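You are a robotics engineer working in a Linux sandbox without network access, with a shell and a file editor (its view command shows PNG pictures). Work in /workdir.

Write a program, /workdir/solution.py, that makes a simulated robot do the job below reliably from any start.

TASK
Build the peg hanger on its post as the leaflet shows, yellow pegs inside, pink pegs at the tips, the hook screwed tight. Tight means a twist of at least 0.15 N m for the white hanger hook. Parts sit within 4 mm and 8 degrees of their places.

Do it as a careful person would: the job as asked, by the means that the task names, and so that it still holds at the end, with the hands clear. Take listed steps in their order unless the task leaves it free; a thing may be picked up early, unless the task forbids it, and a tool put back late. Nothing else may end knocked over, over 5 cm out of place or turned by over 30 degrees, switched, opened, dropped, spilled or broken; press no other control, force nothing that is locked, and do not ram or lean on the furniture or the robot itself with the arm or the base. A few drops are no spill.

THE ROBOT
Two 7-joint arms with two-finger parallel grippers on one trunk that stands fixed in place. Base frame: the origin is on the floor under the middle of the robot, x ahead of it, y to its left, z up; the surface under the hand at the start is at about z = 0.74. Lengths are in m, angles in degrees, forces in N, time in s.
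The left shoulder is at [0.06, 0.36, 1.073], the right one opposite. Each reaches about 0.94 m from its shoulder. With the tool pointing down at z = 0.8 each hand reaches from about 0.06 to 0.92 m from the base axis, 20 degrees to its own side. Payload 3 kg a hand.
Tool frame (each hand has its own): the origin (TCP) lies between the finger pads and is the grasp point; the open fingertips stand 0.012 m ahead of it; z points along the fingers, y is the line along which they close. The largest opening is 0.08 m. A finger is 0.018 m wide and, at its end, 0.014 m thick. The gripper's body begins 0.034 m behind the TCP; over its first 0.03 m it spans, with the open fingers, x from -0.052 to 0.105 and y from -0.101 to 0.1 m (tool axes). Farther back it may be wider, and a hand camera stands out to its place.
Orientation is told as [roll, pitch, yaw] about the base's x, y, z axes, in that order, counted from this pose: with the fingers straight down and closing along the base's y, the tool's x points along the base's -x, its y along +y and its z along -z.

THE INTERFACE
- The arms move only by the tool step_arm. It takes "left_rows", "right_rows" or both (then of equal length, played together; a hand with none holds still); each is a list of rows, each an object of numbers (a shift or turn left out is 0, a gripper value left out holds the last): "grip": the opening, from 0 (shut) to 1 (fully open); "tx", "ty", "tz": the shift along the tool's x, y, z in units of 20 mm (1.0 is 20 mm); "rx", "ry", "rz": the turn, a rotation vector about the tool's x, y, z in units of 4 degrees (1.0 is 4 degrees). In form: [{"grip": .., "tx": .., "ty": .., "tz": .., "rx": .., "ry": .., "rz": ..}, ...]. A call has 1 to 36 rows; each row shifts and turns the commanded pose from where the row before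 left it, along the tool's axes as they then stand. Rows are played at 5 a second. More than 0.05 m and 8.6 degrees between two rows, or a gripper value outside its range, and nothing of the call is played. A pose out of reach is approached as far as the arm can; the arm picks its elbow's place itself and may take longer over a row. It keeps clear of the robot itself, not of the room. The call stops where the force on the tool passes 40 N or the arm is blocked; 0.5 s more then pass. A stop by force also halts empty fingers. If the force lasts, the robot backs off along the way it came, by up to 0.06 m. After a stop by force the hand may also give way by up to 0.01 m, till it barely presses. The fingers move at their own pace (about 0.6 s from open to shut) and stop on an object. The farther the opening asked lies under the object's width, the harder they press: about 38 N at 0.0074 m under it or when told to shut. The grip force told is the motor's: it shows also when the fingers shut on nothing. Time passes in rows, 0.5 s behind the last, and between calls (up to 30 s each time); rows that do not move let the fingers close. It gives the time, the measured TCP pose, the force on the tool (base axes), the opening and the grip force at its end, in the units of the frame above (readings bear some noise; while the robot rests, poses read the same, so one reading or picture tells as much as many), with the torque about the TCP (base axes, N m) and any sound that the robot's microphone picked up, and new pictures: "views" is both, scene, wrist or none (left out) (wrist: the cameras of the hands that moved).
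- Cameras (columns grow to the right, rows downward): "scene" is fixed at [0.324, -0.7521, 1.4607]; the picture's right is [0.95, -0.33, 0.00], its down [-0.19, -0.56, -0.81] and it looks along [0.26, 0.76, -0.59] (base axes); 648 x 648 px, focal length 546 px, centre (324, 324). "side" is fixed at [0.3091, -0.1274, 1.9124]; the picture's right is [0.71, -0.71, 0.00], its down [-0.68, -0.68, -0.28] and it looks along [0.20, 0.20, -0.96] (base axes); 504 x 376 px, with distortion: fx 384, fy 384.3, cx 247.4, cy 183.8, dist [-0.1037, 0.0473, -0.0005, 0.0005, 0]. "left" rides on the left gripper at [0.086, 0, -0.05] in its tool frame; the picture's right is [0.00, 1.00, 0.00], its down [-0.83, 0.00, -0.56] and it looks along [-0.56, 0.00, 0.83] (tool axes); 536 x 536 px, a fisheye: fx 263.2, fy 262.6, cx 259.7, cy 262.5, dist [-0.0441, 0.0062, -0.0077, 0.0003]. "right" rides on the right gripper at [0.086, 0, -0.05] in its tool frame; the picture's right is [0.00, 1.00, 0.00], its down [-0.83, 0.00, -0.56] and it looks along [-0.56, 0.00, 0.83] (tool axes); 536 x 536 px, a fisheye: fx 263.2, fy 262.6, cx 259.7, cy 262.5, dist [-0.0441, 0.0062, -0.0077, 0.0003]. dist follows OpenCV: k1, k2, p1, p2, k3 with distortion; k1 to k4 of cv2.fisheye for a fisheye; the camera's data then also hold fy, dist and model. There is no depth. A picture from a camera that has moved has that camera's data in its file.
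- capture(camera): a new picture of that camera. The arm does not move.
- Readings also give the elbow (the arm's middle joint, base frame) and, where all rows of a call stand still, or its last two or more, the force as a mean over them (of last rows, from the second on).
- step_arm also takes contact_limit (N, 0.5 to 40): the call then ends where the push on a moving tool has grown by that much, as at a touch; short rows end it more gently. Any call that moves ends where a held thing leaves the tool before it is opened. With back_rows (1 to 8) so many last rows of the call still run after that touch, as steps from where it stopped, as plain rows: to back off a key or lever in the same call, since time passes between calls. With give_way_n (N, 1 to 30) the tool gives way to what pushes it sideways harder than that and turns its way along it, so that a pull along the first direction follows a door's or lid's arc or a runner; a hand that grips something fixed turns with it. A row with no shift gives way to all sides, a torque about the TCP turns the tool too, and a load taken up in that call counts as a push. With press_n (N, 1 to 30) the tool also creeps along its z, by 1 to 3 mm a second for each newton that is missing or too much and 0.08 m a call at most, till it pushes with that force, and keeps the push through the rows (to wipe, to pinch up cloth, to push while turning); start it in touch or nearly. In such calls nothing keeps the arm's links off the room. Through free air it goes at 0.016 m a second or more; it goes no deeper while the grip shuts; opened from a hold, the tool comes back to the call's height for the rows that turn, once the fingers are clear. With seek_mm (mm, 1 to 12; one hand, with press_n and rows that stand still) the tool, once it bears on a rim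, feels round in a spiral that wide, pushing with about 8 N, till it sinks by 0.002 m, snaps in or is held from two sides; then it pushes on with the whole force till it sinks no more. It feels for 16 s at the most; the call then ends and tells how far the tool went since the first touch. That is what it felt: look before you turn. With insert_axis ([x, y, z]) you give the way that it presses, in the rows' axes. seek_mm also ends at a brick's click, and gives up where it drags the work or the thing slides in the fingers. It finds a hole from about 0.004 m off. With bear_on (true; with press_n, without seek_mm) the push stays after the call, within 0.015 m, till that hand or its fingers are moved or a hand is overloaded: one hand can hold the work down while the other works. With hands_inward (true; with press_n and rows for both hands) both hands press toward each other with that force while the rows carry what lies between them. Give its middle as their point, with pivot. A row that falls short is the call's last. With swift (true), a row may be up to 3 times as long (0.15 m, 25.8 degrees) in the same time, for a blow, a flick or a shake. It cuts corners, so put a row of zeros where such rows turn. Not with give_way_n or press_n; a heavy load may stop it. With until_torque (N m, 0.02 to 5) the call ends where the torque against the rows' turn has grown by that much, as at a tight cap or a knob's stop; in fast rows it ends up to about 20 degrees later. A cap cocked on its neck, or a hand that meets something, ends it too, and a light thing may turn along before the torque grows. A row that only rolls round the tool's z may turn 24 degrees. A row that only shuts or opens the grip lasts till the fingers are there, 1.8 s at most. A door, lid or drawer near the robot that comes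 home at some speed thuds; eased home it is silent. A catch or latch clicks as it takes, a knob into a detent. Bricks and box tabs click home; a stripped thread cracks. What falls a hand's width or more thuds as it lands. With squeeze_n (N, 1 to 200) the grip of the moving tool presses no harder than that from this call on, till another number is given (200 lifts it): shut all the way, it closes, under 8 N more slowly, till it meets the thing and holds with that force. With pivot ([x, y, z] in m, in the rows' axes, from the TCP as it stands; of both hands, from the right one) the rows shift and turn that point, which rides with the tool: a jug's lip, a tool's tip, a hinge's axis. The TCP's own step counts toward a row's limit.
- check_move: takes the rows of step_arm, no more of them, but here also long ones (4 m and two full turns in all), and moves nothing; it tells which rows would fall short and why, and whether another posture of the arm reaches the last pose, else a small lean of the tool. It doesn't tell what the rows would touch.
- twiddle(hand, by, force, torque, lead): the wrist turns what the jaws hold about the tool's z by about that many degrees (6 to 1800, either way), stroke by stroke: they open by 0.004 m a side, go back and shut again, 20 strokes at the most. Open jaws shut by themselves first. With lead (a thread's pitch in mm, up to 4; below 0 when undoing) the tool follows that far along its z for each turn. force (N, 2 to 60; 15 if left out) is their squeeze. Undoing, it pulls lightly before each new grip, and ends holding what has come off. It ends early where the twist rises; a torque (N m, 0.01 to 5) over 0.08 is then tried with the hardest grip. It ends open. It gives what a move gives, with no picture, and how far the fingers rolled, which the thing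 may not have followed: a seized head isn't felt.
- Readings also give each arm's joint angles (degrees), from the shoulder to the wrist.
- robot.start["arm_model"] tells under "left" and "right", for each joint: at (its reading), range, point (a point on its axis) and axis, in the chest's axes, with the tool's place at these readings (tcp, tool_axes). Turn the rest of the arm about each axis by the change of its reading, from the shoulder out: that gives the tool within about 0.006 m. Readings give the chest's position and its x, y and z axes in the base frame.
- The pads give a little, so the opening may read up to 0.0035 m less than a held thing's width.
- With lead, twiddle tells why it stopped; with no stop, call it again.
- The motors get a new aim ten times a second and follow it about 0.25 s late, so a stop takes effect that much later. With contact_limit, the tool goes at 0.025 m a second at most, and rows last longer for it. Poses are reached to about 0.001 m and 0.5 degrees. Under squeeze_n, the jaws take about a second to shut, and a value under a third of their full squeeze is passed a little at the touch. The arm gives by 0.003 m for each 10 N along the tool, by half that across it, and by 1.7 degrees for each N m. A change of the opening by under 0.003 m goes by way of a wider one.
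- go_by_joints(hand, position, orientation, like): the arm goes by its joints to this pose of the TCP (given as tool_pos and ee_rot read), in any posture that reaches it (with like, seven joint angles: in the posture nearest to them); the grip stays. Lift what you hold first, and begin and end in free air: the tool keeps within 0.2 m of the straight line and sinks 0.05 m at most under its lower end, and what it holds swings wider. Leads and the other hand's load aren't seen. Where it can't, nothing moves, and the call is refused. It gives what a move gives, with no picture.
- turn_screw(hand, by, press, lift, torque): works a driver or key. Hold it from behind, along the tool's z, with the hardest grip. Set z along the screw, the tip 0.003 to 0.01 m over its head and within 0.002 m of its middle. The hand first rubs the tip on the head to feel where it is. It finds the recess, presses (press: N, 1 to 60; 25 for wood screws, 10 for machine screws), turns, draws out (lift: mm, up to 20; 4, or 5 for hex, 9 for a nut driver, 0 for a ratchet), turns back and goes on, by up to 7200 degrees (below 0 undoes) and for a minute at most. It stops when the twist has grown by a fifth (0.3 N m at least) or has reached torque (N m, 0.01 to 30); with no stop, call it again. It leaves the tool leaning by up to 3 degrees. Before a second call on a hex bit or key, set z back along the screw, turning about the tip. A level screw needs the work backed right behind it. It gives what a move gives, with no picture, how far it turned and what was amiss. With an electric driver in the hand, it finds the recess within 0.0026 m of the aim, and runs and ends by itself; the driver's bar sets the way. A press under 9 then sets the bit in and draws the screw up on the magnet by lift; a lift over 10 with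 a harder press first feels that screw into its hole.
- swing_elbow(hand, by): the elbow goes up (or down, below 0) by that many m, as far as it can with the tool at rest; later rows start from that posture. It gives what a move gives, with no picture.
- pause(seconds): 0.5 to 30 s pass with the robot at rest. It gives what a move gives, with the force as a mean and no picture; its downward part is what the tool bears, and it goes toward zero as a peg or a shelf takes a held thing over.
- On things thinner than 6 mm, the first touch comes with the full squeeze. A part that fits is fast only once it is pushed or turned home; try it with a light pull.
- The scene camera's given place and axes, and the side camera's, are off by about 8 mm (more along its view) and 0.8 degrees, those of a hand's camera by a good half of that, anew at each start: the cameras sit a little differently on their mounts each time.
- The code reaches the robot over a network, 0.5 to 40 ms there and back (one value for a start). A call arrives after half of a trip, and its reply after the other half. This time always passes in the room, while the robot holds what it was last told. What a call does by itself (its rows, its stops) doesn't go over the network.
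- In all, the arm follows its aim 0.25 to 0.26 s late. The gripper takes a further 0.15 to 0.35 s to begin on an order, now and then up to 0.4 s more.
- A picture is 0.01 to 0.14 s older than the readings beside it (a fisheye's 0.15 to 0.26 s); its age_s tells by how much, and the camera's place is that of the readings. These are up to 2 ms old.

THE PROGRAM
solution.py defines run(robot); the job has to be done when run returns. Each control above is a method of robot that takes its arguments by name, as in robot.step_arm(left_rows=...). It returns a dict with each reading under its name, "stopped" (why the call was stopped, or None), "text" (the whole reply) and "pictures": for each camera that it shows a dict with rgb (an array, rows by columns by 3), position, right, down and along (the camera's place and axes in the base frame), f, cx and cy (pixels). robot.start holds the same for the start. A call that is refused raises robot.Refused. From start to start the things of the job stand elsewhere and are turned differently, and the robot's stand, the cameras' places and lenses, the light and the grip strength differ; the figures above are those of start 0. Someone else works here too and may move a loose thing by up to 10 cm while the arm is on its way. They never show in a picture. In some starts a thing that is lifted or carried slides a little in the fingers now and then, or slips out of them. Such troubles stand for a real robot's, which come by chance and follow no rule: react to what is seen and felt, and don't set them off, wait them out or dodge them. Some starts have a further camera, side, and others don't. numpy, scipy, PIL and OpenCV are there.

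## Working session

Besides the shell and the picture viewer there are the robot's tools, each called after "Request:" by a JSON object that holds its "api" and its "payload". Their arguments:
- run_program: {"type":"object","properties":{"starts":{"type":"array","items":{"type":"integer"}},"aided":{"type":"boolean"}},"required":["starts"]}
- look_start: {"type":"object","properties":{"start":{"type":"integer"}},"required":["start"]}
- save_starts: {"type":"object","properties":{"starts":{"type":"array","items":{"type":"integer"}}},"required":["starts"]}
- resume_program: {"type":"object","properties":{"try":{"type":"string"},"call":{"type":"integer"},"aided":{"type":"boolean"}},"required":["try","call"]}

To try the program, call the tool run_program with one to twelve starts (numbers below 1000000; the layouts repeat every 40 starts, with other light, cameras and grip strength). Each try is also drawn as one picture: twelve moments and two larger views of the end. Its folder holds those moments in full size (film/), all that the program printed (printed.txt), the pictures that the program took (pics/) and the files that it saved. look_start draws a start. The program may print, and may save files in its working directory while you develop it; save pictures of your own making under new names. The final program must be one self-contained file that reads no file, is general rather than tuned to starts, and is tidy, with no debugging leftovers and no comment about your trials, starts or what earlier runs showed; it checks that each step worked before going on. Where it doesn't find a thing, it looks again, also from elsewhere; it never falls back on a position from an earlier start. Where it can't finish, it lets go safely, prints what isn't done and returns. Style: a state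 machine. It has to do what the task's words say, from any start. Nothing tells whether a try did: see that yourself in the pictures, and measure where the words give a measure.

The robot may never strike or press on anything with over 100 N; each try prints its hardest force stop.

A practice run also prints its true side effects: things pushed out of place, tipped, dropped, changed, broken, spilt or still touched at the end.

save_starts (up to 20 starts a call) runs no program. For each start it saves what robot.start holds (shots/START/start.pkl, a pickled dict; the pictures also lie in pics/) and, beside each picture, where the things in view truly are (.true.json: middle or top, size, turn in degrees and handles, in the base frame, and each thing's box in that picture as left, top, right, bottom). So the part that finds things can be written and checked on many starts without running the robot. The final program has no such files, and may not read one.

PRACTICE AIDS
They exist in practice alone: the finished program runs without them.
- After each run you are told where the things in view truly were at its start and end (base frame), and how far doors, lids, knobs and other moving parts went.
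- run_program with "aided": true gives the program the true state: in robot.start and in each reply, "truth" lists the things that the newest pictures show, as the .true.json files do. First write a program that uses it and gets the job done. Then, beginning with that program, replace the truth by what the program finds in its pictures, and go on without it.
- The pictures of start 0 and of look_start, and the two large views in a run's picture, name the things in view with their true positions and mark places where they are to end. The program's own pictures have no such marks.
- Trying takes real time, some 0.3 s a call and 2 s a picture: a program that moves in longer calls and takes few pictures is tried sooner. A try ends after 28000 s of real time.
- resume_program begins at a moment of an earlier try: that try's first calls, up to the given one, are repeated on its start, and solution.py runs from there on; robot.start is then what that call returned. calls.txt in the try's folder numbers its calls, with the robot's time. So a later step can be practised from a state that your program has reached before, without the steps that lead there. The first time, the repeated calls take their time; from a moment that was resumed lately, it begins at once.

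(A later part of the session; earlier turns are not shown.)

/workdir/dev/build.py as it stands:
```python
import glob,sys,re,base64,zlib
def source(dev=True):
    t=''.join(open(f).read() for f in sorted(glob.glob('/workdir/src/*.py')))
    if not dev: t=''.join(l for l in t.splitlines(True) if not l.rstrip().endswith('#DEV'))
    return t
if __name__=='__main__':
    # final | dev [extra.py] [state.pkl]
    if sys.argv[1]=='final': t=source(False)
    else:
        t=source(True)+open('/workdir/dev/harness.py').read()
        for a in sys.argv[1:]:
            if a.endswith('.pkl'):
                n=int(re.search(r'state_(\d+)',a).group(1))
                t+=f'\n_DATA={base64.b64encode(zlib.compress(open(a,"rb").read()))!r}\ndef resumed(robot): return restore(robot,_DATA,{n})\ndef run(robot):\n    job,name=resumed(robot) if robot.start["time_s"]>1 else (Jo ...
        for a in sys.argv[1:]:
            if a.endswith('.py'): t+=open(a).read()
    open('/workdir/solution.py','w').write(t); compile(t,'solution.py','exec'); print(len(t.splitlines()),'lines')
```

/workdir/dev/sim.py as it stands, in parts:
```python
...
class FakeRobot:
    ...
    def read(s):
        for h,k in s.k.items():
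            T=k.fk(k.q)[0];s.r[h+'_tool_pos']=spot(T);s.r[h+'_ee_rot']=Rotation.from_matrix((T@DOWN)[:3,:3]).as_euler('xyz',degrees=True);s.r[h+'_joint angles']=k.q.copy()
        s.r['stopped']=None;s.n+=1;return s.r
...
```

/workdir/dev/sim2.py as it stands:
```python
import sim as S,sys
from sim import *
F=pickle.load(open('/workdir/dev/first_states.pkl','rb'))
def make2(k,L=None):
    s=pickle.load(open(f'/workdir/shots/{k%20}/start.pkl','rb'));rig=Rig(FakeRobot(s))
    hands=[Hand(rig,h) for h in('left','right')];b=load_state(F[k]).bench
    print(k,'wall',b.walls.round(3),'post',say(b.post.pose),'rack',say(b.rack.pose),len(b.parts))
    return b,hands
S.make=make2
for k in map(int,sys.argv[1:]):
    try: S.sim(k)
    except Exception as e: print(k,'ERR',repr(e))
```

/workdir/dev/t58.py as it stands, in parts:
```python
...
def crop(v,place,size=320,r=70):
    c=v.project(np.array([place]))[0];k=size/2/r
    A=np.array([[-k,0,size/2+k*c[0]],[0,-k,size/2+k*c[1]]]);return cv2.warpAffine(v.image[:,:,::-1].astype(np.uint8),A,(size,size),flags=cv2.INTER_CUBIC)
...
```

```bash
cd /workdir/dev; export OMP_NUM_THREADS=1 OPENBLAS_NUM_THREADS=1
(timeout 150 python sim2.py 24 > s1.txt 2>&1 &
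timeout 150 python sim2.py 6 > s2.txt 2>&1; wait); cat s1.txt s2.txt; cd ..; python dev/build.py final; python dev/unused.py; awk 'length>120' solution.py | head
```

```text
24 wall [1.04 0.53] post [660.1  49.8 740. ] [0. 0. 0.] rack [ 580.1 -266.9  740. ] [165.9   0.    0. ] 20
24 Rh/10 La Ra La La La La/10 Rh/20 Ry/5 Ly Ly/15 Ry Ry Ry Rp/15 Lp/5 Rp Lp/15 Rp Rp 47s 
      |l wall 131 sw 31 q1 39 marg 31 err 0 |r sw 17 q1 63 marg 36 err 0 | swings 6 dev 5 calls 148
6 wall [1.04 0.55] post [660.   49.6 740. ] [-0.  0.  0.] rack [ 491.8 -183.6  740. ] [14.8  0.   0. ] 20
6 Lh RELAY:Ra/20w(5) La La La La La RELAY:La/10w La Rh/20 Ry/10 Ly Ry Ly Ly Ly Rp/15 Lp/5 Lp Lp Lp Rp 65s 
      |l wall 116 sw 32 q1 46 marg 33 err 0 |r sw 17 q1 55 marg 26 err 0 | swings 8 dev 9 calls 167
2605 lines
unused turn_hanger 2379
[]
```

```bash
cd /workdir; cp solution.py dev/final_c.py; rm -rf src_final_c; cp -r src src_final_c; python -c "import ast;ast.parse(open('solution.py').read())"; grep -n "open(\|pickle\|DEV" solution.py
```

```text
(no output)
```

Request:
{"api": "run_program", "payload": {"starts": [159,150,140,141,142,143,144,145,146,147,148,149]}}

```text
start 159: the program ran to its end; ended at 1349 s after 897 calls; force stops 0; side effects: none; picture: runs/043_start159/film.png
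truly, at the start (base frame, m): white hanger hub middle [0.926, -0.21, 0.765], turned 163.0 degrees; blue hanger arm middle [0.661, 0.185, 0.75], turned -126.0 degrees; yellow hanger peg middle [0.594, -0.175, 0.778], turned -92.0 degrees; pink hanger peg middle [0.592, -0.225, 0.778], turned -92.0 degrees; blue hanger arm middle [0.545, 0.058, 0.75], turned -69.0 degrees; yellow hanger peg middle [0.636, -0.277, 0.778], turned -92.0 degrees; pink hanger peg middle [0.64, -0.177, 0.778], turned -92.0 degrees; blue hanger arm middle [0.704, -0.095, 0.75], turned -20.0 degrees; yellow hanger peg middle [0.59, -0.275, 0.778], turned -92.0 degrees; pink hanger peg middle [0.638, -0.227, 0.778], turned -92.0 degrees; blue hanger arm middle [0.473, 0.307, 0.75], turned 109.0 degrees; yellow hanger peg middle [0.684, -0.228, 0.778], turned -92.0 degrees; pink hanger peg middle [0.686, -0.179, 0.778], turned -92.0 degrees; blue hanger arm middle [0.74, 0.438, 0.75], turned 4.0 degrees; yellow hanger peg middle [0.682, -0.278, 0.778], turned -92.0 degrees; pink hanger peg middle [0.728, -0.28, 0.778], turned -92.0 degrees
truly, at the end (base frame, m): white hanger hub middle [0.71, 0.05, 0.843], turned -150.0 degrees; blue hanger arm middle [0.789, 0.096, 0.846], turned 31.0 degrees; yellow hanger peg middle [0.793, 0.002, 0.822], turned 150.0 degrees; pink hanger peg middle [0.709, 0.194, 0.822], turned -90.0 degrees; blue hanger arm middle [0.63, 0.096, 0.846], turned 150.0 degrees; yellow hanger peg middle [0.71, -0.045, 0.822], turned -89.0 degrees; pink hanger peg middle [0.833, 0.123, 0.822], turned -149.0 degrees; blue hanger arm middle [0.631, 0.004, 0.846], turned -149.0 degrees; yellow hanger peg middle [0.709, 0.146, 0.822], turned -89.0 degrees; pink hanger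 peg middle [0.586, -0.022, 0.822], turned -151.0 degrees; blue hanger arm middle [0.71, 0.142, 0.846], turned 90.0 degrees; yellow hanger peg middle [0.627, 0.098, 0.822], turned 150.0 degrees; pink hanger peg middle [0.585, 0.122, 0.822], turned -30.0 degrees; blue hanger arm middle [0.71, -0.041, 0.846], turned -89.0 degrees; yellow hanger peg middle [0.627, 0.002, 0.822], turned -149.0 degrees; pink hanger peg middle [0.71, -0.094, 0.822], turned -88.0 degrees
Setback: the arm is not where it was.
The hanger is built.

start 150: the program ran to its end; ended at 1362 s after 908 calls; force stops 0; side effects: none; picture: runs/043_start150/film.png
truly, at the start (base frame, m): white hanger hub middle [0.774, -0.026, 0.765], turned 93.0 degrees; blue hanger arm middle [0.691, 0.167, 0.75], turned -178.0 degrees; yellow hanger peg middle [0.601, -0.166, 0.778], turned -75.0 degrees; pink hanger peg middle [0.614, -0.214, 0.778], turned -75.0 degrees; blue hanger arm middle [0.613, 0.372, 0.75], turned 62.0 degrees; yellow hanger peg middle [0.672, -0.25, 0.778], turned -75.0 degrees; pink hanger peg middle [0.645, -0.153, 0.778], turned -75.0 degrees; blue hanger arm middle [0.637, 0.084, 0.75], turned -35.0 degrees; yellow hanger peg middle [0.627, -0.262, 0.778], turned -75.0 degrees; pink hanger peg middle [0.659, -0.202, 0.778], turned -75.0 degrees; blue hanger arm middle [0.77, 0.361, 0.75], turned -25.0 degrees; yellow hanger peg middle [0.703, -0.19, 0.778], turned -75.0 degrees; pink hanger peg middle [0.69, -0.141, 0.778], turned -75.0 degrees; blue hanger arm middle [0.778, 0.26, 0.75], turned -177.0 degrees; yellow hanger peg middle [0.716, -0.238, 0.778], turned -75.0 degrees; pink hanger peg middle [0.76, -0.226, 0.778], turned -75.0 degrees
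truly, at the end (base frame, m): white hanger hub middle [0.81, 0.1, 0.843], turned 150.0 degrees; blue hanger arm middle [0.809, 0.008, 0.846], turned -90.0 degrees; yellow hanger peg middle [0.727, 0.148, 0.822], turned -30.0 degrees; pink hanger peg middle [0.935, 0.028, 0.822], turned 150.0 degrees; blue hanger arm middle [0.889, 0.145, 0.846], turned 30.0 degrees; yellow hanger peg middle [0.81, 0.196, 0.822], turned 90.0 degrees; pink hanger peg middle [0.934, 0.171, 0.822], turned -150.0 degrees; blue hanger arm middle [0.73, 0.054, 0.846], turned -150.0 degrees; yellow hanger peg middle [0.727, 0.052, 0.822], turned 30.0 degrees; pink hanger peg middle [0.684, 0.028, 0.822], turned -150.0 degrees; blue hanger arm middle [0.81, 0.191, 0.846], turned 90.0 degrees; yellow hanger peg middle [0.893, 0.052, 0.822], turned 150.0 degrees; pink hanger peg middle [0.686, 0.172, 0.822], turned 150.0 degrees; blue hanger arm middle [0.731, 0.146, 0.846], turned 150.0 degrees; yellow hanger peg middle [0.893, 0.147, 0.822], turned 30.0 degrees; pink hanger peg middle [0.809, -0.044, 0.822], turned -89.0 degrees
The hanger is built.

start 140: the program ran to its end; ended at 1118 s after 798 calls; force stops 0; side effects: none; picture: runs/043_start140/film.png
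truly, at the start (base frame, m): white hanger hub middle [0.738, -0.071, 0.765], turned 5.0 degrees; blue hanger arm middle [0.451, 0.388, 0.75], turned 4.0 degrees; yellow hanger peg middle [0.448, -0.07, 0.778], turned -111.0 degrees; pink hanger peg middle [0.431, -0.117, 0.778], turned -111.0 degrees; blue hanger arm middle [0.563, 0.117, 0.75], turned -86.0 degrees; yellow hanger peg middle [0.456, -0.18, 0.778], turned -111.0 degrees; pink hanger peg middle [0.491, -0.086, 0.778], turned -111.0 degrees; blue hanger arm middle [0.649, 0.423, 0.75], turned 139.0 degrees; yellow hanger peg middle [0.413, -0.164, 0.778], turned -111.0 degrees; pink hanger peg middle [0.474, -0.133, 0.778], turned -111.0 degrees; blue hanger arm middle [0.624, 0.28, 0.75], turned -16.0 degrees; yellow hanger peg middle [0.517, -0.149, 0.778], turned -111.0 degrees; pink hanger peg middle [0.534, -0.102, 0.778], turned -111.0 degrees; blue hanger arm middle [0.706, 0.164, 0.75], turned 151.0 degrees; yellow hanger peg middle [0.499, -0.196, 0.778], turned -111.0 degrees; pink hanger peg middle [0.542, -0.212, 0.778], turned -111.0 degrees
truly, at the end (base frame, m): white hanger hub middle [0.66, 0.05, 0.843], turned 30.0 degrees; blue hanger arm middle [0.74, 0.004, 0.846], turned -29.0 degrees; yellow hanger peg middle [0.66, -0.046, 0.822], turned -92.0 degrees; pink hanger peg middle [0.661, -0.093, 0.822], turned -90.0 degrees; blue hanger arm middle [0.58, 0.005, 0.846], turned -150.0 degrees; yellow hanger peg middle [0.575, 0.096, 0.822], turned -28.0 degrees; pink hanger peg middle [0.785, 0.122, 0.822], turned -150.0 degrees; blue hanger arm middle [0.66, 0.142, 0.846], turned 90.0 degrees; yellow hanger peg middle [0.66, 0.146, 0.822], turned -90.0 degrees; pink hanger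 peg middle [0.533, 0.118, 0.822], turned -28.0 degrees; blue hanger arm middle [0.739, 0.096, 0.846], turned 30.0 degrees; yellow hanger peg middle [0.743, 0.098, 0.822], turned -150.0 degrees; pink hanger peg middle [0.785, -0.022, 0.822], turned -29.0 degrees; blue hanger arm middle [0.579, 0.094, 0.846], turned 152.0 degrees; yellow hanger peg middle [0.577, 0.003, 0.822], turned 30.0 degrees; pink hanger peg middle [0.66, 0.193, 0.822], turned -90.0 degrees
Setback: the hook slipped out.
The hanger is built.

start 141: the program ran to its end; ended at 1050 s after 734 calls; force stops 0; side effects: none; picture: runs/043_start141/film.png
truly, at the start (base frame, m): white hanger hub middle [0.761, -0.068, 0.765], turned -80.0 degrees; blue hanger arm middle [0.593, 0.412, 0.75], turned -107.0 degrees; yellow hanger peg middle [0.464, -0.032, 0.778], turned -82.0 degrees; pink hanger peg middle [0.471, -0.082, 0.778], turned -82.0 degrees; blue hanger arm middle [0.572, 0.145, 0.75], turned -122.0 degrees; yellow hanger peg middle [0.523, -0.125, 0.778], turned -82.0 degrees; pink hanger peg middle [0.51, -0.026, 0.778], turned -82.0 degrees; blue hanger arm middle [0.789, 0.276, 0.75], turned 78.0 degrees; yellow hanger peg middle [0.477, -0.132, 0.778], turned -82.0 degrees; pink hanger peg middle [0.517, -0.076, 0.778], turned -82.0 degrees; blue hanger arm middle [0.848, 0.415, 0.75], turned 169.0 degrees; yellow hanger peg middle [0.562, -0.07, 0.778], turned -82.0 degrees; pink hanger peg middle [0.556, -0.02, 0.778], turned -82.0 degrees; blue hanger arm middle [0.483, 0.285, 0.75], turned 125.0 degrees; yellow hanger peg middle [0.569, -0.119, 0.778], turned -82.0 degrees; pink hanger peg middle [0.614, -0.113, 0.778], turned -82.0 degrees
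truly, at the end (base frame, m): white hanger hub middle [0.71, 0.1, 0.843], turned -30.0 degrees; blue hanger arm middle [0.79, 0.146, 0.846], turned 30.0 degrees; yellow hanger peg middle [0.627, 0.053, 0.822], turned 29.0 degrees; pink hanger peg middle [0.585, 0.173, 0.822], turned -30.0 degrees; blue hanger arm middle [0.63, 0.055, 0.846], turned -151.0 degrees; yellow hanger peg middle [0.71, 0.197, 0.822], turned -90.0 degrees; pink hanger peg middle [0.71, 0.245, 0.822], turned -91.0 degrees; blue hanger arm middle [0.71, 0.192, 0.846], turned 90.0 degrees; yellow hanger peg middle [0.627, 0.148, 0.822], turned -31.0 degrees; pink hanger peg middle [0.585, 0.03, 0.822], turned 31.0 degrees; blue hanger arm middle [0.789, 0.054, 0.846], turned -30.0 degrees; yellow hanger peg middle [0.711, 0.005, 0.822], turned -88.0 degrees; pink hanger peg middle [0.835, 0.172, 0.822], turned -150.0 degrees; blue hanger arm middle [0.631, 0.146, 0.846], turned 150.0 degrees; yellow hanger peg middle [0.793, 0.148, 0.822], turned -150.0 degrees; pink hanger peg middle [0.711, -0.043, 0.822], turned -89.0 degrees
The hanger is built.

start 142: the program ran to its end; ended at 964 s after 665 calls; force stops 0; side effects: none; picture: runs/043_start142/film.png
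truly, at the start (base frame, m): white hanger hub middle [0.735, 0.145, 0.765], turned 165.0 degrees; blue hanger arm middle [0.565, 0.371, 0.75], turned 71.0 degrees; yellow hanger peg middle [0.483, -0.123, 0.778], turned -117.0 degrees; pink hanger peg middle [0.46, -0.167, 0.778], turned -117.0 degrees; blue hanger arm middle [0.738, 0.318, 0.75], turned -73.0 degrees; yellow hanger peg middle [0.478, -0.233, 0.778], turned -117.0 degrees; pink hanger peg middle [0.524, -0.144, 0.778], turned -117.0 degrees; blue hanger arm middle [0.508, -0.011, 0.75], turned 130.0 degrees; yellow hanger peg middle [0.437, -0.212, 0.778], turned -117.0 degrees; pink hanger peg middle [0.501, -0.188, 0.778], turned -117.0 degrees; blue hanger arm middle [0.412, 0.16, 0.75], turned -137.0 degrees; yellow hanger peg middle [0.542, -0.209, 0.778], turned -117.0 degrees; pink hanger peg middle [0.565, -0.165, 0.778], turned -117.0 degrees; blue hanger arm middle [0.81, 0.391, 0.75], turned -72.0 degrees; yellow hanger peg middle [0.519, -0.254, 0.778], turned -117.0 degrees; pink hanger peg middle [0.56, -0.275, 0.778], turned -117.0 degrees
truly, at the end (base frame, m): white hanger hub middle [0.66, 0.05, 0.843], turned 150.0 degrees; blue hanger arm middle [0.66, 0.142, 0.846], turned 90.0 degrees; yellow hanger peg middle [0.743, 0.002, 0.822], turned 150.0 degrees; pink hanger peg middle [0.535, 0.122, 0.822], turned -30.0 degrees; blue hanger arm middle [0.66, -0.041, 0.846], turned -90.0 degrees; yellow hanger peg middle [0.577, 0.002, 0.822], turned 30.0 degrees; pink hanger peg middle [0.784, 0.121, 0.822], turned 30.0 degrees; blue hanger arm middle [0.739, 0.096, 0.846], turned 30.0 degrees; yellow hanger peg middle [0.577, 0.098, 0.822], turned -30.0 degrees; pink hanger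 peg middle [0.535, -0.021, 0.822], turned -150.0 degrees; blue hanger arm middle [0.58, 0.096, 0.846], turned 150.0 degrees; yellow hanger peg middle [0.743, 0.097, 0.822], turned -150.0 degrees; pink hanger peg middle [0.785, -0.021, 0.822], turned -28.0 degrees; blue hanger arm middle [0.739, 0.004, 0.846], turned -30.0 degrees; yellow hanger peg middle [0.66, 0.146, 0.822], turned -90.0 degrees; pink hanger peg middle [0.66, -0.094, 0.822], turned -89.0 degrees
The hanger is built.

start 143: the program ran to its end; ended at 1020 s after 719 calls; force stops 0; side effects: none; picture: runs/043_start143/film.png
truly, at the start (base frame, m): white hanger hub middle [0.556, -0.065, 0.765], turned 57.0 degrees; blue hanger arm middle [0.52, 0.27, 0.75], turned -1.0 degrees; yellow hanger peg middle [0.567, -0.199, 0.778], turned -119.0 degrees; pink hanger peg middle [0.543, -0.242, 0.778], turned -119.0 degrees; blue hanger arm middle [0.498, 0.217, 0.75], turned 1.0 degrees; yellow hanger peg middle [0.558, -0.308, 0.778], turned -119.0 degrees; pink hanger peg middle [0.607, -0.221, 0.778], turned -119.0 degrees; blue hanger arm middle [0.668, 0.218, 0.75], turned 21.0 degrees; yellow hanger peg middle [0.518, -0.286, 0.778], turned -119.0 degrees; pink hanger peg middle [0.583, -0.265, 0.778], turned -119.0 degrees; blue hanger arm middle [0.443, 0.111, 0.75], turned 115.0 degrees; yellow hanger peg middle [0.623, -0.287, 0.778], turned -119.0 degrees; pink hanger peg middle [0.647, -0.243, 0.778], turned -119.0 degrees; blue hanger arm middle [0.53, 0.098, 0.75], turned -82.0 degrees; yellow hanger peg middle [0.599, -0.331, 0.778], turned -119.0 degrees; pink hanger peg middle [0.639, -0.353, 0.778], turned -119.0 degrees
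truly, at the end (base frame, m): white hanger hub middle [0.66, 0.05, 0.843], turned 90.0 degrees; blue hanger arm middle [0.581, 0.096, 0.846], turned 150.0 degrees; yellow hanger peg middle [0.661, 0.146, 0.822], turned 90.0 degrees; pink hanger peg middle [0.785, 0.12, 0.822], turned -149.0 degrees; blue hanger arm middle [0.661, 0.142, 0.846], turned 89.0 degrees; yellow hanger peg middle [0.576, 0.002, 0.822], turned -150.0 degrees; pink hanger peg middle [0.785, -0.022, 0.822], turned -30.0 degrees; blue hanger arm middle [0.74, 0.095, 0.846], turned 30.0 degrees; yellow hanger peg middle [0.743, 0.097, 0.822], turned -151.0 degrees; pink hanger peg middle [0.661, 0.194, 0.822], turned -91.0 degrees; blue hanger arm middle [0.58, 0.004, 0.846], turned -150.0 degrees; yellow hanger peg middle [0.66, -0.046, 0.822], turned -90.0 degrees; pink hanger peg middle [0.661, -0.094, 0.822], turned -90.0 degrees; blue hanger arm middle [0.66, -0.042, 0.846], turned -90.0 degrees; yellow hanger peg middle [0.578, 0.098, 0.822], turned 150.0 degrees; pink hanger peg middle [0.535, 0.122, 0.822], turned 150.0 degrees
Setback: the yellow peg is not where it was.
The hanger is built.

start 144: the program ran to its end; ended at 1207 s after 829 calls; force stops 0; side effects: none; picture: runs/043_start144/film.png
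truly, at the start (base frame, m): white hanger hub middle [0.839, -0.216, 0.765], turned 12.0 degrees; blue hanger arm middle [0.379, 0.107, 0.75], turned -117.0 degrees; yellow hanger peg middle [0.525, -0.201, 0.778], turned -104.0 degrees; pink hanger peg middle [0.513, -0.25, 0.778], turned -104.0 degrees; blue hanger arm middle [0.772, 0.383, 0.75], turned -85.0 degrees; yellow hanger peg middle [0.545, -0.309, 0.778], turned -104.0 degrees; pink hanger peg middle [0.57, -0.213, 0.778], turned -104.0 degrees; blue hanger arm middle [0.652, 0.289, 0.75], turned -169.0 degrees; yellow hanger peg middle [0.501, -0.298, 0.778], turned -104.0 degrees; pink hanger peg middle [0.557, -0.261, 0.778], turned -104.0 degrees; blue hanger arm middle [0.538, -0.045, 0.75], turned -110.0 degrees; yellow hanger peg middle [0.602, -0.272, 0.778], turned -104.0 degrees; pink hanger peg middle [0.614, -0.224, 0.778], turned -104.0 degrees; blue hanger arm middle [0.512, 0.15, 0.75], turned 88.0 degrees; yellow hanger peg middle [0.59, -0.321, 0.778], turned -104.0 degrees; pink hanger peg middle [0.634, -0.332, 0.778], turned -104.0 degrees
truly, at the end (base frame, m): white hanger hub middle [0.66, 0.05, 0.843], turned 30.0 degrees; blue hanger arm middle [0.581, 0.004, 0.846], turned -150.0 degrees; yellow hanger peg middle [0.743, 0.002, 0.822], turned 150.0 degrees; pink hanger peg middle [0.784, 0.122, 0.822], turned -149.0 degrees; blue hanger arm middle [0.739, 0.004, 0.846], turned -30.0 degrees; yellow hanger peg middle [0.661, 0.146, 0.822], turned -90.0 degrees; pink hanger peg middle [0.784, -0.023, 0.822], turned -30.0 degrees; blue hanger arm middle [0.66, 0.142, 0.846], turned 90.0 degrees; yellow hanger peg middle [0.743, 0.098, 0.822], turned -150.0 degrees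; pink hanger peg middle [0.66, 0.194, 0.822], turned -90.0 degrees; blue hanger arm middle [0.661, -0.042, 0.846], turned -89.0 degrees; yellow hanger peg middle [0.577, 0.002, 0.822], turned -150.0 degrees; pink hanger peg middle [0.536, 0.122, 0.822], turned 150.0 degrees; blue hanger arm middle [0.581, 0.096, 0.846], turned 150.0 degrees; yellow hanger peg middle [0.661, -0.046, 0.822], turned -89.0 degrees; pink hanger peg middle [0.661, -0.094, 0.822], turned -87.0 degrees
Setback: the arm slipped out.
Setback: the hook slipped out.
Setback: an arm has left its tab.
Setback: the pink peg slipped out.
The hanger is built.

start 145: the program ran to its end; ended at 1034 s after 743 calls; force stops 0; side effects: none; picture: runs/043_start145/film.png
truly, at the start (base frame, m): white hanger hub middle [0.76, -0.061, 0.765], turned 87.0 degrees; blue hanger arm middle [0.671, 0.237, 0.75], turned -76.0 degrees; yellow hanger peg middle [0.513, -0.074, 0.778], turned -112.0 degrees; pink hanger peg middle [0.494, -0.12, 0.778], turned -112.0 degrees; blue hanger arm middle [0.607, 0.418, 0.75], turned -1.0 degrees; yellow hanger peg middle [0.518, -0.184, 0.778], turned -112.0 degrees; pink hanger peg middle [0.555, -0.091, 0.778], turned -112.0 degrees; blue hanger arm middle [0.557, 0.234, 0.75], turned -162.0 degrees; yellow hanger peg middle [0.475, -0.167, 0.778], turned -112.0 degrees; pink hanger peg middle [0.537, -0.137, 0.778], turned -112.0 degrees; blue hanger arm middle [0.768, 0.148, 0.75], turned -118.0 degrees; yellow hanger peg middle [0.579, -0.155, 0.778], turned -112.0 degrees; pink hanger peg middle [0.598, -0.108, 0.778], turned -112.0 degrees; blue hanger arm middle [0.754, 0.32, 0.75], turned -68.0 degrees; yellow hanger peg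 middle [0.561, -0.201, 0.778], turned -112.0 degrees; pink hanger peg middle [0.604, -0.218, 0.778], turned -112.0 degrees
truly, at the end (base frame, m): white hanger hub middle [0.66, 0.1, 0.843], turned 90.0 degrees; blue hanger arm middle [0.66, 0.008, 0.846], turned -90.0 degrees; yellow hanger peg middle [0.743, 0.052, 0.822], turned 150.0 degrees; pink hanger peg middle [0.536, 0.027, 0.822], turned 28.0 degrees; blue hanger arm middle [0.739, 0.054, 0.846], turned -30.0 degrees; yellow hanger peg middle [0.743, 0.148, 0.822], turned -149.0 degrees; pink hanger peg middle [0.784, 0.028, 0.822], turned -30.0 degrees; blue hanger arm middle [0.581, 0.146, 0.846], turned 150.0 degrees; yellow hanger peg middle [0.66, 0.195, 0.822], turned -88.0 degrees; pink hanger peg middle [0.536, 0.172, 0.822], turned -30.0 degrees; blue hanger arm middle [0.581, 0.054, 0.846], turned -150.0 degrees; yellow hanger peg middle [0.577, 0.148, 0.822], turned -30.0 degrees; pink hanger peg middle [0.66, -0.044, 0.822], turned -90.0 degrees; blue hanger arm middle [0.739, 0.146, 0.846], turned 30.0 degrees; yellow hanger peg middle [0.577, 0.052, 0.822], turned 32.0 degrees; pink hanger peg middle [0.659, 0.243, 0.822], turned -89.0 degrees
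The hanger is built.

start 146: the program ran to its end; ended at 1238 s after 832 calls; force stops 0; side effects: none; picture: runs/043_start146/film.png
truly, at the start (base frame, m): white hanger hub middle [0.834, -0.193, 0.765], turned -93.0 degrees; blue hanger arm middle [0.801, 0.128, 0.75], turned 169.0 degrees; yellow hanger peg middle [0.579, -0.082, 0.778], turned -112.0 degrees; pink hanger peg middle [0.561, -0.128, 0.778], turned -112.0 degrees; blue hanger arm middle [0.535, 0.164, 0.75], turned 153.0 degrees; yellow hanger peg middle [0.585, -0.192, 0.778], turned -112.0 degrees; pink hanger peg middle [0.622, -0.099, 0.778], turned -112.0 degrees; blue hanger arm middle [0.602, 0.292, 0.75], turned -150.0 degrees; yellow hanger peg middle [0.542, -0.175, 0.778], turned -112.0 degrees; pink hanger peg middle [0.604, -0.145, 0.778], turned -112.0 degrees; blue hanger arm middle [0.789, -0.05, 0.75], turned -87.0 degrees; yellow hanger peg middle [0.646, -0.163, 0.778], turned -112.0 degrees; pink hanger peg middle [0.665, -0.116, 0.778], turned -112.0 degrees; blue hanger arm middle [0.721, 0.199, 0.75], turned 172.0 degrees; yellow hanger peg middle [0.628, -0.209, 0.778], turned -112.0 degrees; pink hanger peg middle [0.67, -0.226, 0.778], turned -112.0 degrees
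truly, at the end (base frame, m): white hanger hub middle [0.71, 0.05, 0.843], turned -90.0 degrees; blue hanger arm middle [0.63, 0.004, 0.846], turned -150.0 degrees; yellow hanger peg middle [0.793, 0.002, 0.822], turned 151.0 degrees; pink hanger peg middle [0.834, 0.121, 0.822], turned -150.0 degrees; blue hanger arm middle [0.789, 0.095, 0.846], turned 30.0 degrees; yellow hanger peg middle [0.71, 0.145, 0.822], turned -89.0 degrees; pink hanger peg middle [0.711, -0.094, 0.822], turned -91.0 degrees; blue hanger arm middle [0.631, 0.095, 0.846], turned 150.0 degrees; yellow hanger peg middle [0.793, 0.097, 0.822], turned -150.0 degrees; pink hanger peg middle [0.834, -0.022, 0.822], turned -30.0 degrees; blue hanger arm middle [0.71, -0.042, 0.846], turned -89.0 degrees; yellow hanger peg middle [0.627, 0.097, 0.822], turned 150.0 degrees; pink hanger peg middle [0.709, 0.193, 0.822], turned 90.0 degrees; blue hanger arm middle [0.71, 0.141, 0.846], turned 90.0 degrees; yellow hanger peg middle [0.71, -0.046, 0.822], turned -89.0 degrees; pink hanger peg middle [0.586, 0.121, 0.822], turned 150.0 degrees
Setback: the hub slipped out.
Setback: the hub slipped out.
Setback: the yellow peg is not in its seat.
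Setback: the pink peg slipped out.
The hanger is built.

start 147: the program ran to its end; ended at 1164 s after 798 calls; force stops 0; side effects: none; picture: runs/043_start147/film.png
truly, at the start (base frame, m): white hanger hub middle [0.847, -0.085, 0.765], turned -79.0 degrees; blue hanger arm middle [0.475, 0.511, 0.75], turned -165.0 degrees; yellow hanger peg middle [0.475, -0.158, 0.778], turned -58.0 degrees; pink hanger peg middle [0.502, -0.2, 0.778], turned -58.0 degrees; blue hanger arm middle [0.507, 0.051, 0.75], turned 123.0 degrees; yellow hanger peg middle [0.567, -0.219, 0.778], turned -58.0 degrees; pink hanger peg middle [0.515, -0.134, 0.778], turned -58.0 degrees; blue hanger arm middle [0.673, 0.324, 0.75], turned 100.0 degrees; yellow hanger peg middle [0.528, -0.243, 0.778], turned -58.0 degrees; pink hanger peg middle [0.541, -0.176, 0.778], turned -58.0 degrees; blue hanger arm middle [0.389, 0.172, 0.75], turned -76.0 degrees; yellow hanger peg middle [0.58, -0.152, 0.778], turned -58.0 degrees; pink hanger peg middle [0.554, -0.109, 0.778], turned -58.0 degrees; blue hanger arm middle [0.63, 0.49, 0.75], turned -80.0 degrees; yellow hanger peg middle [0.606, -0.195, 0.778], turned -58.0 degrees; pink hanger peg middle [0.645, -0.171, 0.778], turned -58.0 degrees
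truly, at the end (base frame, m): white hanger hub middle [0.66, 0.15, 0.843], turned -90.0 degrees; blue hanger arm middle [0.739, 0.104, 0.846], turned -30.0 degrees; yellow hanger peg middle [0.743, 0.199, 0.822], turned -152.0 degrees; pink hanger peg middle [0.661, 0.006, 0.822], turned -90.0 degrees; blue hanger arm middle [0.582, 0.102, 0.846], turned -148.0 degrees; yellow hanger peg middle [0.578, 0.1, 0.822], turned 30.0 degrees; pink hanger peg middle [0.784, 0.223, 0.822], turned -151.0 degrees; blue hanger arm middle [0.739, 0.196, 0.846], turned 30.0 degrees; yellow hanger peg middle [0.659, 0.246, 0.822], turned -90.0 degrees; pink hanger peg middle [0.66, 0.294, 0.822], turned -90.0 degrees; blue hanger arm middle [0.66, 0.058, 0.846], turned -90.0 degrees; yellow hanger peg middle [0.742, 0.102, 0.822], turned 150.0 degrees; pink hanger peg middle [0.784, 0.078, 0.822], turned -30.0 degrees; blue hanger arm middle [0.58, 0.195, 0.846], turned 151.0 degrees; yellow hanger peg middle [0.66, 0.054, 0.822], turned -90.0 degrees; pink hanger peg middle [0.534, 0.221, 0.822], turned -29.0 degrees
Setback: the arm slipped out.
The hanger is built.

start 148: the program ran to its end; ended at 1232 s after 780 calls; force stops 0; side effects: none; picture: runs/043_start148/film.png
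truly, at the start (base frame, m): white hanger hub middle [0.702, 0.008, 0.765], turned 107.0 degrees; blue hanger arm middle [0.471, 0.297, 0.75], turned 154.0 degrees; yellow hanger peg middle [0.426, -0.097, 0.778], turned -86.0 degrees; pink hanger peg middle [0.43, -0.147, 0.778], turned -86.0 degrees; blue hanger arm middle [0.538, 0.025, 0.75], turned 113.0 degrees; yellow hanger peg middle [0.479, -0.194, 0.778], turned -86.0 degrees; pink hanger peg middle [0.472, -0.094, 0.778], turned -86.0 degrees; blue hanger arm middle [0.658, 0.442, 0.75], turned -66.0 degrees; yellow hanger peg middle [0.433, -0.197, 0.778], turned -86.0 degrees; pink hanger peg middle [0.475, -0.144, 0.778], turned -86.0 degrees; blue hanger arm middle [0.756, 0.232, 0.75], turned 95.0 degrees; yellow hanger peg middle [0.521, -0.141, 0.778], turned -86.0 degrees; pink hanger peg middle [0.518, -0.091, 0.778], turned -86.0 degrees; blue hanger arm middle [0.552, 0.478, 0.75], turned -122.0 degrees; yellow hanger peg middle [0.525, -0.19, 0.778], turned -86.0 degrees; pink hanger peg middle [0.571, -0.187, 0.778], turned -86.0 degrees
truly, at the end (base frame, m): white hanger hub middle [0.66, 0.15, 0.843], turned 29.0 degrees; blue hanger arm middle [0.581, 0.197, 0.846], turned 150.0 degrees; yellow hanger peg middle [0.744, 0.197, 0.822], turned -150.0 degrees; pink hanger peg middle [0.657, 0.007, 0.822], turned -91.0 degrees; blue hanger arm middle [0.661, 0.242, 0.846], turned 90.0 degrees; yellow hanger peg middle [0.577, 0.103, 0.822], turned 30.0 degrees; pink hanger peg middle [0.661, 0.294, 0.822], turned -90.0 degrees; blue hanger arm middle [0.658, 0.059, 0.846], turned -91.0 degrees; yellow hanger peg middle [0.577, 0.199, 0.822], turned -31.0 degrees; pink hanger peg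 middle [0.536, 0.223, 0.822], turned -30.0 degrees; blue hanger arm middle [0.58, 0.105, 0.846], turned -150.0 degrees; yellow hanger peg middle [0.659, 0.055, 0.822], turned -91.0 degrees; pink hanger peg middle [0.783, 0.077, 0.822], turned -31.0 degrees; blue hanger arm middle [0.739, 0.103, 0.846], turned -30.0 degrees; yellow hanger peg middle [0.661, 0.245, 0.822], turned -90.0 degrees; pink hanger peg middle [0.535, 0.079, 0.822], turned 29.0 degrees
Setback: the arm slipped out.
Setback: the hub slipped out.
The hanger is built.

start 149: the program ran to its end; ended at 1129 s after 800 calls; force stops 0; side effects: none; picture: runs/043_start149/film.png
truly, at the start (base frame, m): white hanger hub middle [0.839, -0.133, 0.765], turned 178.0 degrees; blue hanger arm middle [0.56, -0.034, 0.75], turned 94.0 degrees; yellow hanger peg middle [0.589, -0.155, 0.778], turned -91.0 degrees; pink hanger peg middle [0.588, -0.205, 0.778], turned -91.0 degrees; blue hanger arm middle [0.663, -0.005, 0.75], turned 152.0 degrees; yellow hanger peg middle [0.632, -0.256, 0.778], turned -91.0 degrees; pink hanger peg middle [0.635, -0.156, 0.778], turned -91.0 degrees; blue hanger arm middle [0.727, 0.21, 0.75], turned -109.0 degrees; yellow hanger peg middle [0.586, -0.255, 0.778], turned -91.0 degrees; pink hanger peg middle [0.634, -0.206, 0.778], turned -91.0 degrees; blue hanger arm middle [0.539, 0.173, 0.75], turned -152.0 degrees; yellow hanger peg middle [0.68, -0.207, 0.778], turned -91.0 degrees; pink hanger peg middle [0.681, -0.157, 0.778], turned -91.0 degrees; blue hanger arm middle [0.84, 0.194, 0.75], turned 60.0 degrees; yellow hanger peg middle [0.678, -0.257, 0.778], turned -91.0 degrees; pink hanger peg middle [0.724, -0.258, 0.778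], turned -91.0 degrees
truly, at the end (base frame, m): white hanger hub middle [0.76, 0.05, 0.843], turned 30.0 degrees; blue hanger arm middle [0.839, 0.097, 0.846], turned 31.0 degrees; yellow hanger peg middle [0.678, 0.002, 0.822], turned 30.0 degrees; pink hanger peg middle [0.885, -0.02, 0.822], turned 151.0 degrees; blue hanger arm middle [0.76, 0.142, 0.846], turned 91.0 degrees; yellow hanger peg middle [0.677, 0.097, 0.822], turned 149.0 degrees; pink hanger peg middle [0.762, -0.093, 0.822], turned 90.0 degrees; blue hanger arm middle [0.761, -0.042, 0.846], turned -90.0 degrees; yellow hanger peg middle [0.761, -0.045, 0.822], turned 90.0 degrees; pink hanger peg middle [0.635, 0.121, 0.822], turned 150.0 degrees; blue hanger arm middle [0.84, 0.005, 0.846], turned -29.0 degrees; yellow hanger peg middle [0.759, 0.145, 0.822], turned 91.0 degrees; pink hanger peg middle [0.759, 0.194, 0.822], turned 90.0 degrees; blue hanger arm middle [0.681, 0.004, 0.846], turned -150.0 degrees; yellow hanger peg middle [0.842, 0.099, 0.822], turned 31.0 degrees; pink hanger peg middle [0.636, -0.022, 0.822], turned -150.0 degrees
The hanger is built.
```

```bash
cd /workdir; ls runs/043_start144 runs/043_start144/film | head -50; ls runs/043_start144/pics | tail -5; for s in 159 150 140 141 142 143 144 145 146 147 148 149; do echo "== $s"; grep -ic "leant\|blocked" runs/043_start$s/calls.txt; grep -i "twiddle\|until_torque" runs/043_start$s/calls.txt | tail -2 | cut -c1-260; done
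```

```text
runs/043_start144:
calls.txt
film
film.png
pics
printed.txt
solution.py

runs/043_start144/film:
00_0s.png
01_41s.png
02_93s.png
03_133s.png
04_188s.png
05_284s.png
06_435s.png
07_599s.png
08_783s.png
09_915s.png
10_1069s.png
11_1207s.png
872_left.png
878_left.json
878_left.png
885_left.json
885_left.png
== 159
0
== 150
0
== 140
0
== 141
0
== 142
0
== 143
0
== 144
0
== 145
0
== 146
0
== 147
0
== 148
0
== 149
0
```

View /workdir/runs/043_start144/film.png

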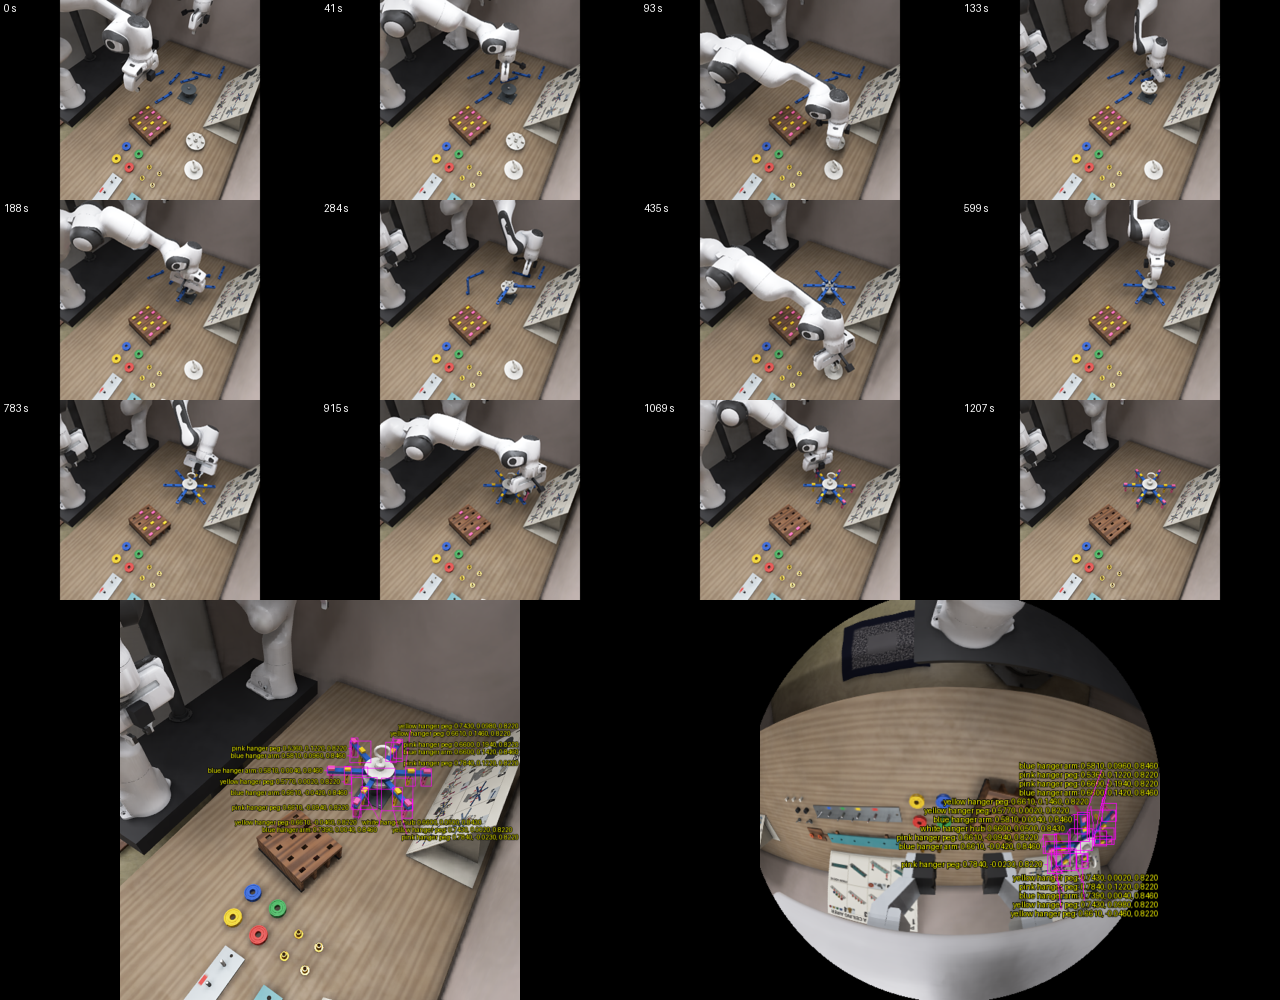

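```bash
cd /workdir; sed -n 1,6p runs/043_start144/calls.txt; awk '{print $3,$4}' runs/043_start144/calls.txt | sed 's/[0-9.]//g' | sort | uniq -c | sort -rn | head; grep -n "until_torque\|TIGHT" -B6 -A14 solution.py | sed -n 1,110p; cat runs/043_start144/pics/885_left.json | head -c 400
python - <<'E'
from PIL import Image,ImageDraw
import glob
S=[159,150,140,141,142,143,144,145,146,147,148,149]
W=Image.new('RGB',(4*400,3*400))
for i,s in enumerate(S):
    im=Image.open(sorted(glob.glob(f'/workdir/runs/043_start{s}/film/*.png'))[-1]).convert('RGB')
    w,h=im.size;c=im.crop((int(w*.38),int(h*.17),int(w*.92),int(h*.71))).resize((400,400),Image.LANCZOS)
    ImageDraw.Draw(c).text((5,5),str(s),fill='yellow');W.paste(c,(i%4*400,i//4*400))
W.save('/workdir/pics/ends043.png')
E
```

```text
1 2.3 s step_arm
2 3.5 s step_arm
3 4.5 s pause
4 4.5 s capture
5 6.2 s step_arm
6 7.3 s pause
    565 s step_arm
    140 s pause
    114 s capture
     10 s go_by_joints
1477-    return best
1478-
1479-
1480-# ---------------------------------------------------------------- what is where
1481-
1482-STEPS = {HUB: 1, ARM: 6, HOOK: 1, PEGS["yellow"]: 6, PEGS["pink"]: 6}
1483:HOOK_LOOSE, HOOK_TIGHT = 47.2, 38.0
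1484-ON_HANGER = (0.7, 1, 0.5, 0.3, 0.5, 1.5)
1485-SEATED = (1, 1, 1.5, 1, 2, 2)
1486-STUCK = (1, 1, 3, 2, 4, 2)
1487-ON_SPIGOT = (0.3, 0.3, 0.3, 0.2, 0.2, 1.5)
1488-LYING = (3, 3, 0.4, 0, 0, 3)
1489-OVERTURNED = shift(z=20.9 * MM) @ turn(y=5.2) @ turn(x=180)
1490-LEVELS = TABLE, TABLE + RACK_TOP * MM, TABLE + 105.4 * MM
1491-ASLANT = 55
1492-UNDER_HANGER = 0.21
1493-LIFT = 0.06
1494-PLACES = np.mgrid[0.43:0.76:0.04, -0.15:0.41:0.04].reshape(2, -1).T
1495-
1496-
1497-class Seat:
--
1682-        """Whatever the fingers suggest, a hook on its thread stands upright on the hub's axis."""
1683-        hook, hub = self.built(HOOK)[0], self.built(HUB)[0]
1684-        hook.pose = shift(*spot(hub.pose)[:2], spot(hook.pose)[2]) @ turn(z=yaw_of(hook.pose))
1685-
1686-    def thread_left(self):
1687-        """How far the hook still stands above the arms (mm)."""
1688:        return (spot(self.built(HOOK)[0].pose) - spot(self.built(HUB)[0].pose))[2] / MM - HOOK_TIGHT
1689-
1690-    def measure_room(self, left, right):
1691-        """Finds the walls and the leaflets in the two hands' views from their lookouts."""
1692-        self.walls = np.array([find_wall(right[-1], 0, np.arange(0.8, 1.3, 0.002), np.arange(-0.4, -0.08, 0.01)),
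1693-                               find_wall(left[-1], 1, np.arange(0.3, 0.8, 0.002), np.arange(0.5, 0.9, 0.01))])
1694-        found = find_leaflet(left + right, -0.1, 0.3), find_leaflet(right, -0.9, -0.5)
1695-        self.leaflets = [Part(LEAFLET, pose) for pose, _ in found]
1696-
1697-    def missing(self):
1698-        """How many parts of each shape are not accounted for."""
1699-        counts = {shape: count - sum(part.shape is shape for part in self.parts) for shape, count in STEPS.items()}
1700-        return {shape: count for shape, count in counts.items() if count > 0}
1701-
1702-    def forget(self, part):
--
2053-
2054-PARKS = {"left": shift(0.30, 0.36, 1.15) @ DOWN, "right": shift(0.30, -0.40, 1.15) @ DOWN}
2055-LOOKOUTS = ((0.5, 0.28, 1.12), (0.66, 0.28, 1.1), (0.5, -0.2, 1.12), (0.66, -0.2, 1.1))
2056-CORNERS = ((0.5, 0.35), (0.8, 0.35), (0.5, 0.05), (0.8, 0.05), (0.5, -0.25), (0.8, -0.25))
2057-HEADINGS = (0, 80, -80)
2058-HOVER = 0.045
2059:TIGHT = 0.35
2060-RING_OPENING = 0.07
2061-IN_HAND = (0.5, 0.4, 2.5, 0.7, 1.4, 1.5)
2062-SLID = (2, 0.4, 6, 0.7, 8, 2)
2063-IN_RACK = (0.6, 0.6, 0.3, 0, 0, 1.4)
2064-LEANING = (3, 3, 2, 4, 4, 4)
2065-OFFSETS = (0, 0, 1, -1, 2, -2, 3, -3, 0.5, -0.5, 1.5, -1.5)
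2066-PATIENCE = 12
2067-
2068-
2069-class Job:
2070-    """Each state is a method that returns the next state; a setback leads to recover."""
2071-
2072-    def __init__(self, robot):
2073-        self.rig, self.bench = Rig(robot), Bench()
--
2481-        """Turns the hook as far as the wrist goes, or until it is tight."""
2482-        hand, left = self.hand, self.bench.thread_left()
2483-        angle = min(180, hand.wrist(hand.pose)[1] + ROLL_LIMIT - 15)
2484-        self.tries += 1
2485-        if self.tries > 14:
2486-            raise Setback("the hook does not screw down")
2487:        if hand.roll(angle, 15 if left > 2.5 else 5, press_n=3, until_torque=0.2):
2488-            if left > 4:
2489-                hand.roll(-min(90, ROLL_LIMIT - hand.wrist(hand.pose)[1]), 10, press_n=2)
2490-                raise Setback("the hook binds on its thread")
2491-            for _ in range(8):
2492-                hand.roll(1.5, 1.5)
2493:                if hand.reading("ft_torque")[2] > TIGHT:
2494-                    self.tight = True
2495-                    hand.roll(-5, 2.5)
2496-                    return self.centre
2497-        hand.unload()
2498-        self.bench.plumb_hook()
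2499-        hand.aim = hand.pose
2500-        hand.grip(RING_OPENING)
2501-        hand.roll(hand.wrist(hand.aim)[1] - hand.wrist(self.ring_grasp(hand))[1], 23)
2502-        return self.grip_hook
2503-
2504-    def centre(self):
2505-        """Turns the hanger by its hook to the middle of its play."""
2506-        hand = self.hand
2507-        for _ in range(4):
{"position": [0.676, 0.1372, 1.0807], "right": [0.7976, -0.6033, -0.001], "down": [-0.4998, -0.6617, 0.5589], "along": [-0.3378, -0.4452, -0.8293], "f": 263.2, "cx": 259.7, "cy": 262.5, "fy": 262.6, "dist": [-0.0441, 0.0062, -0.0077, 0.0003], "model": "fisheye", "age_s": 0.193}
```

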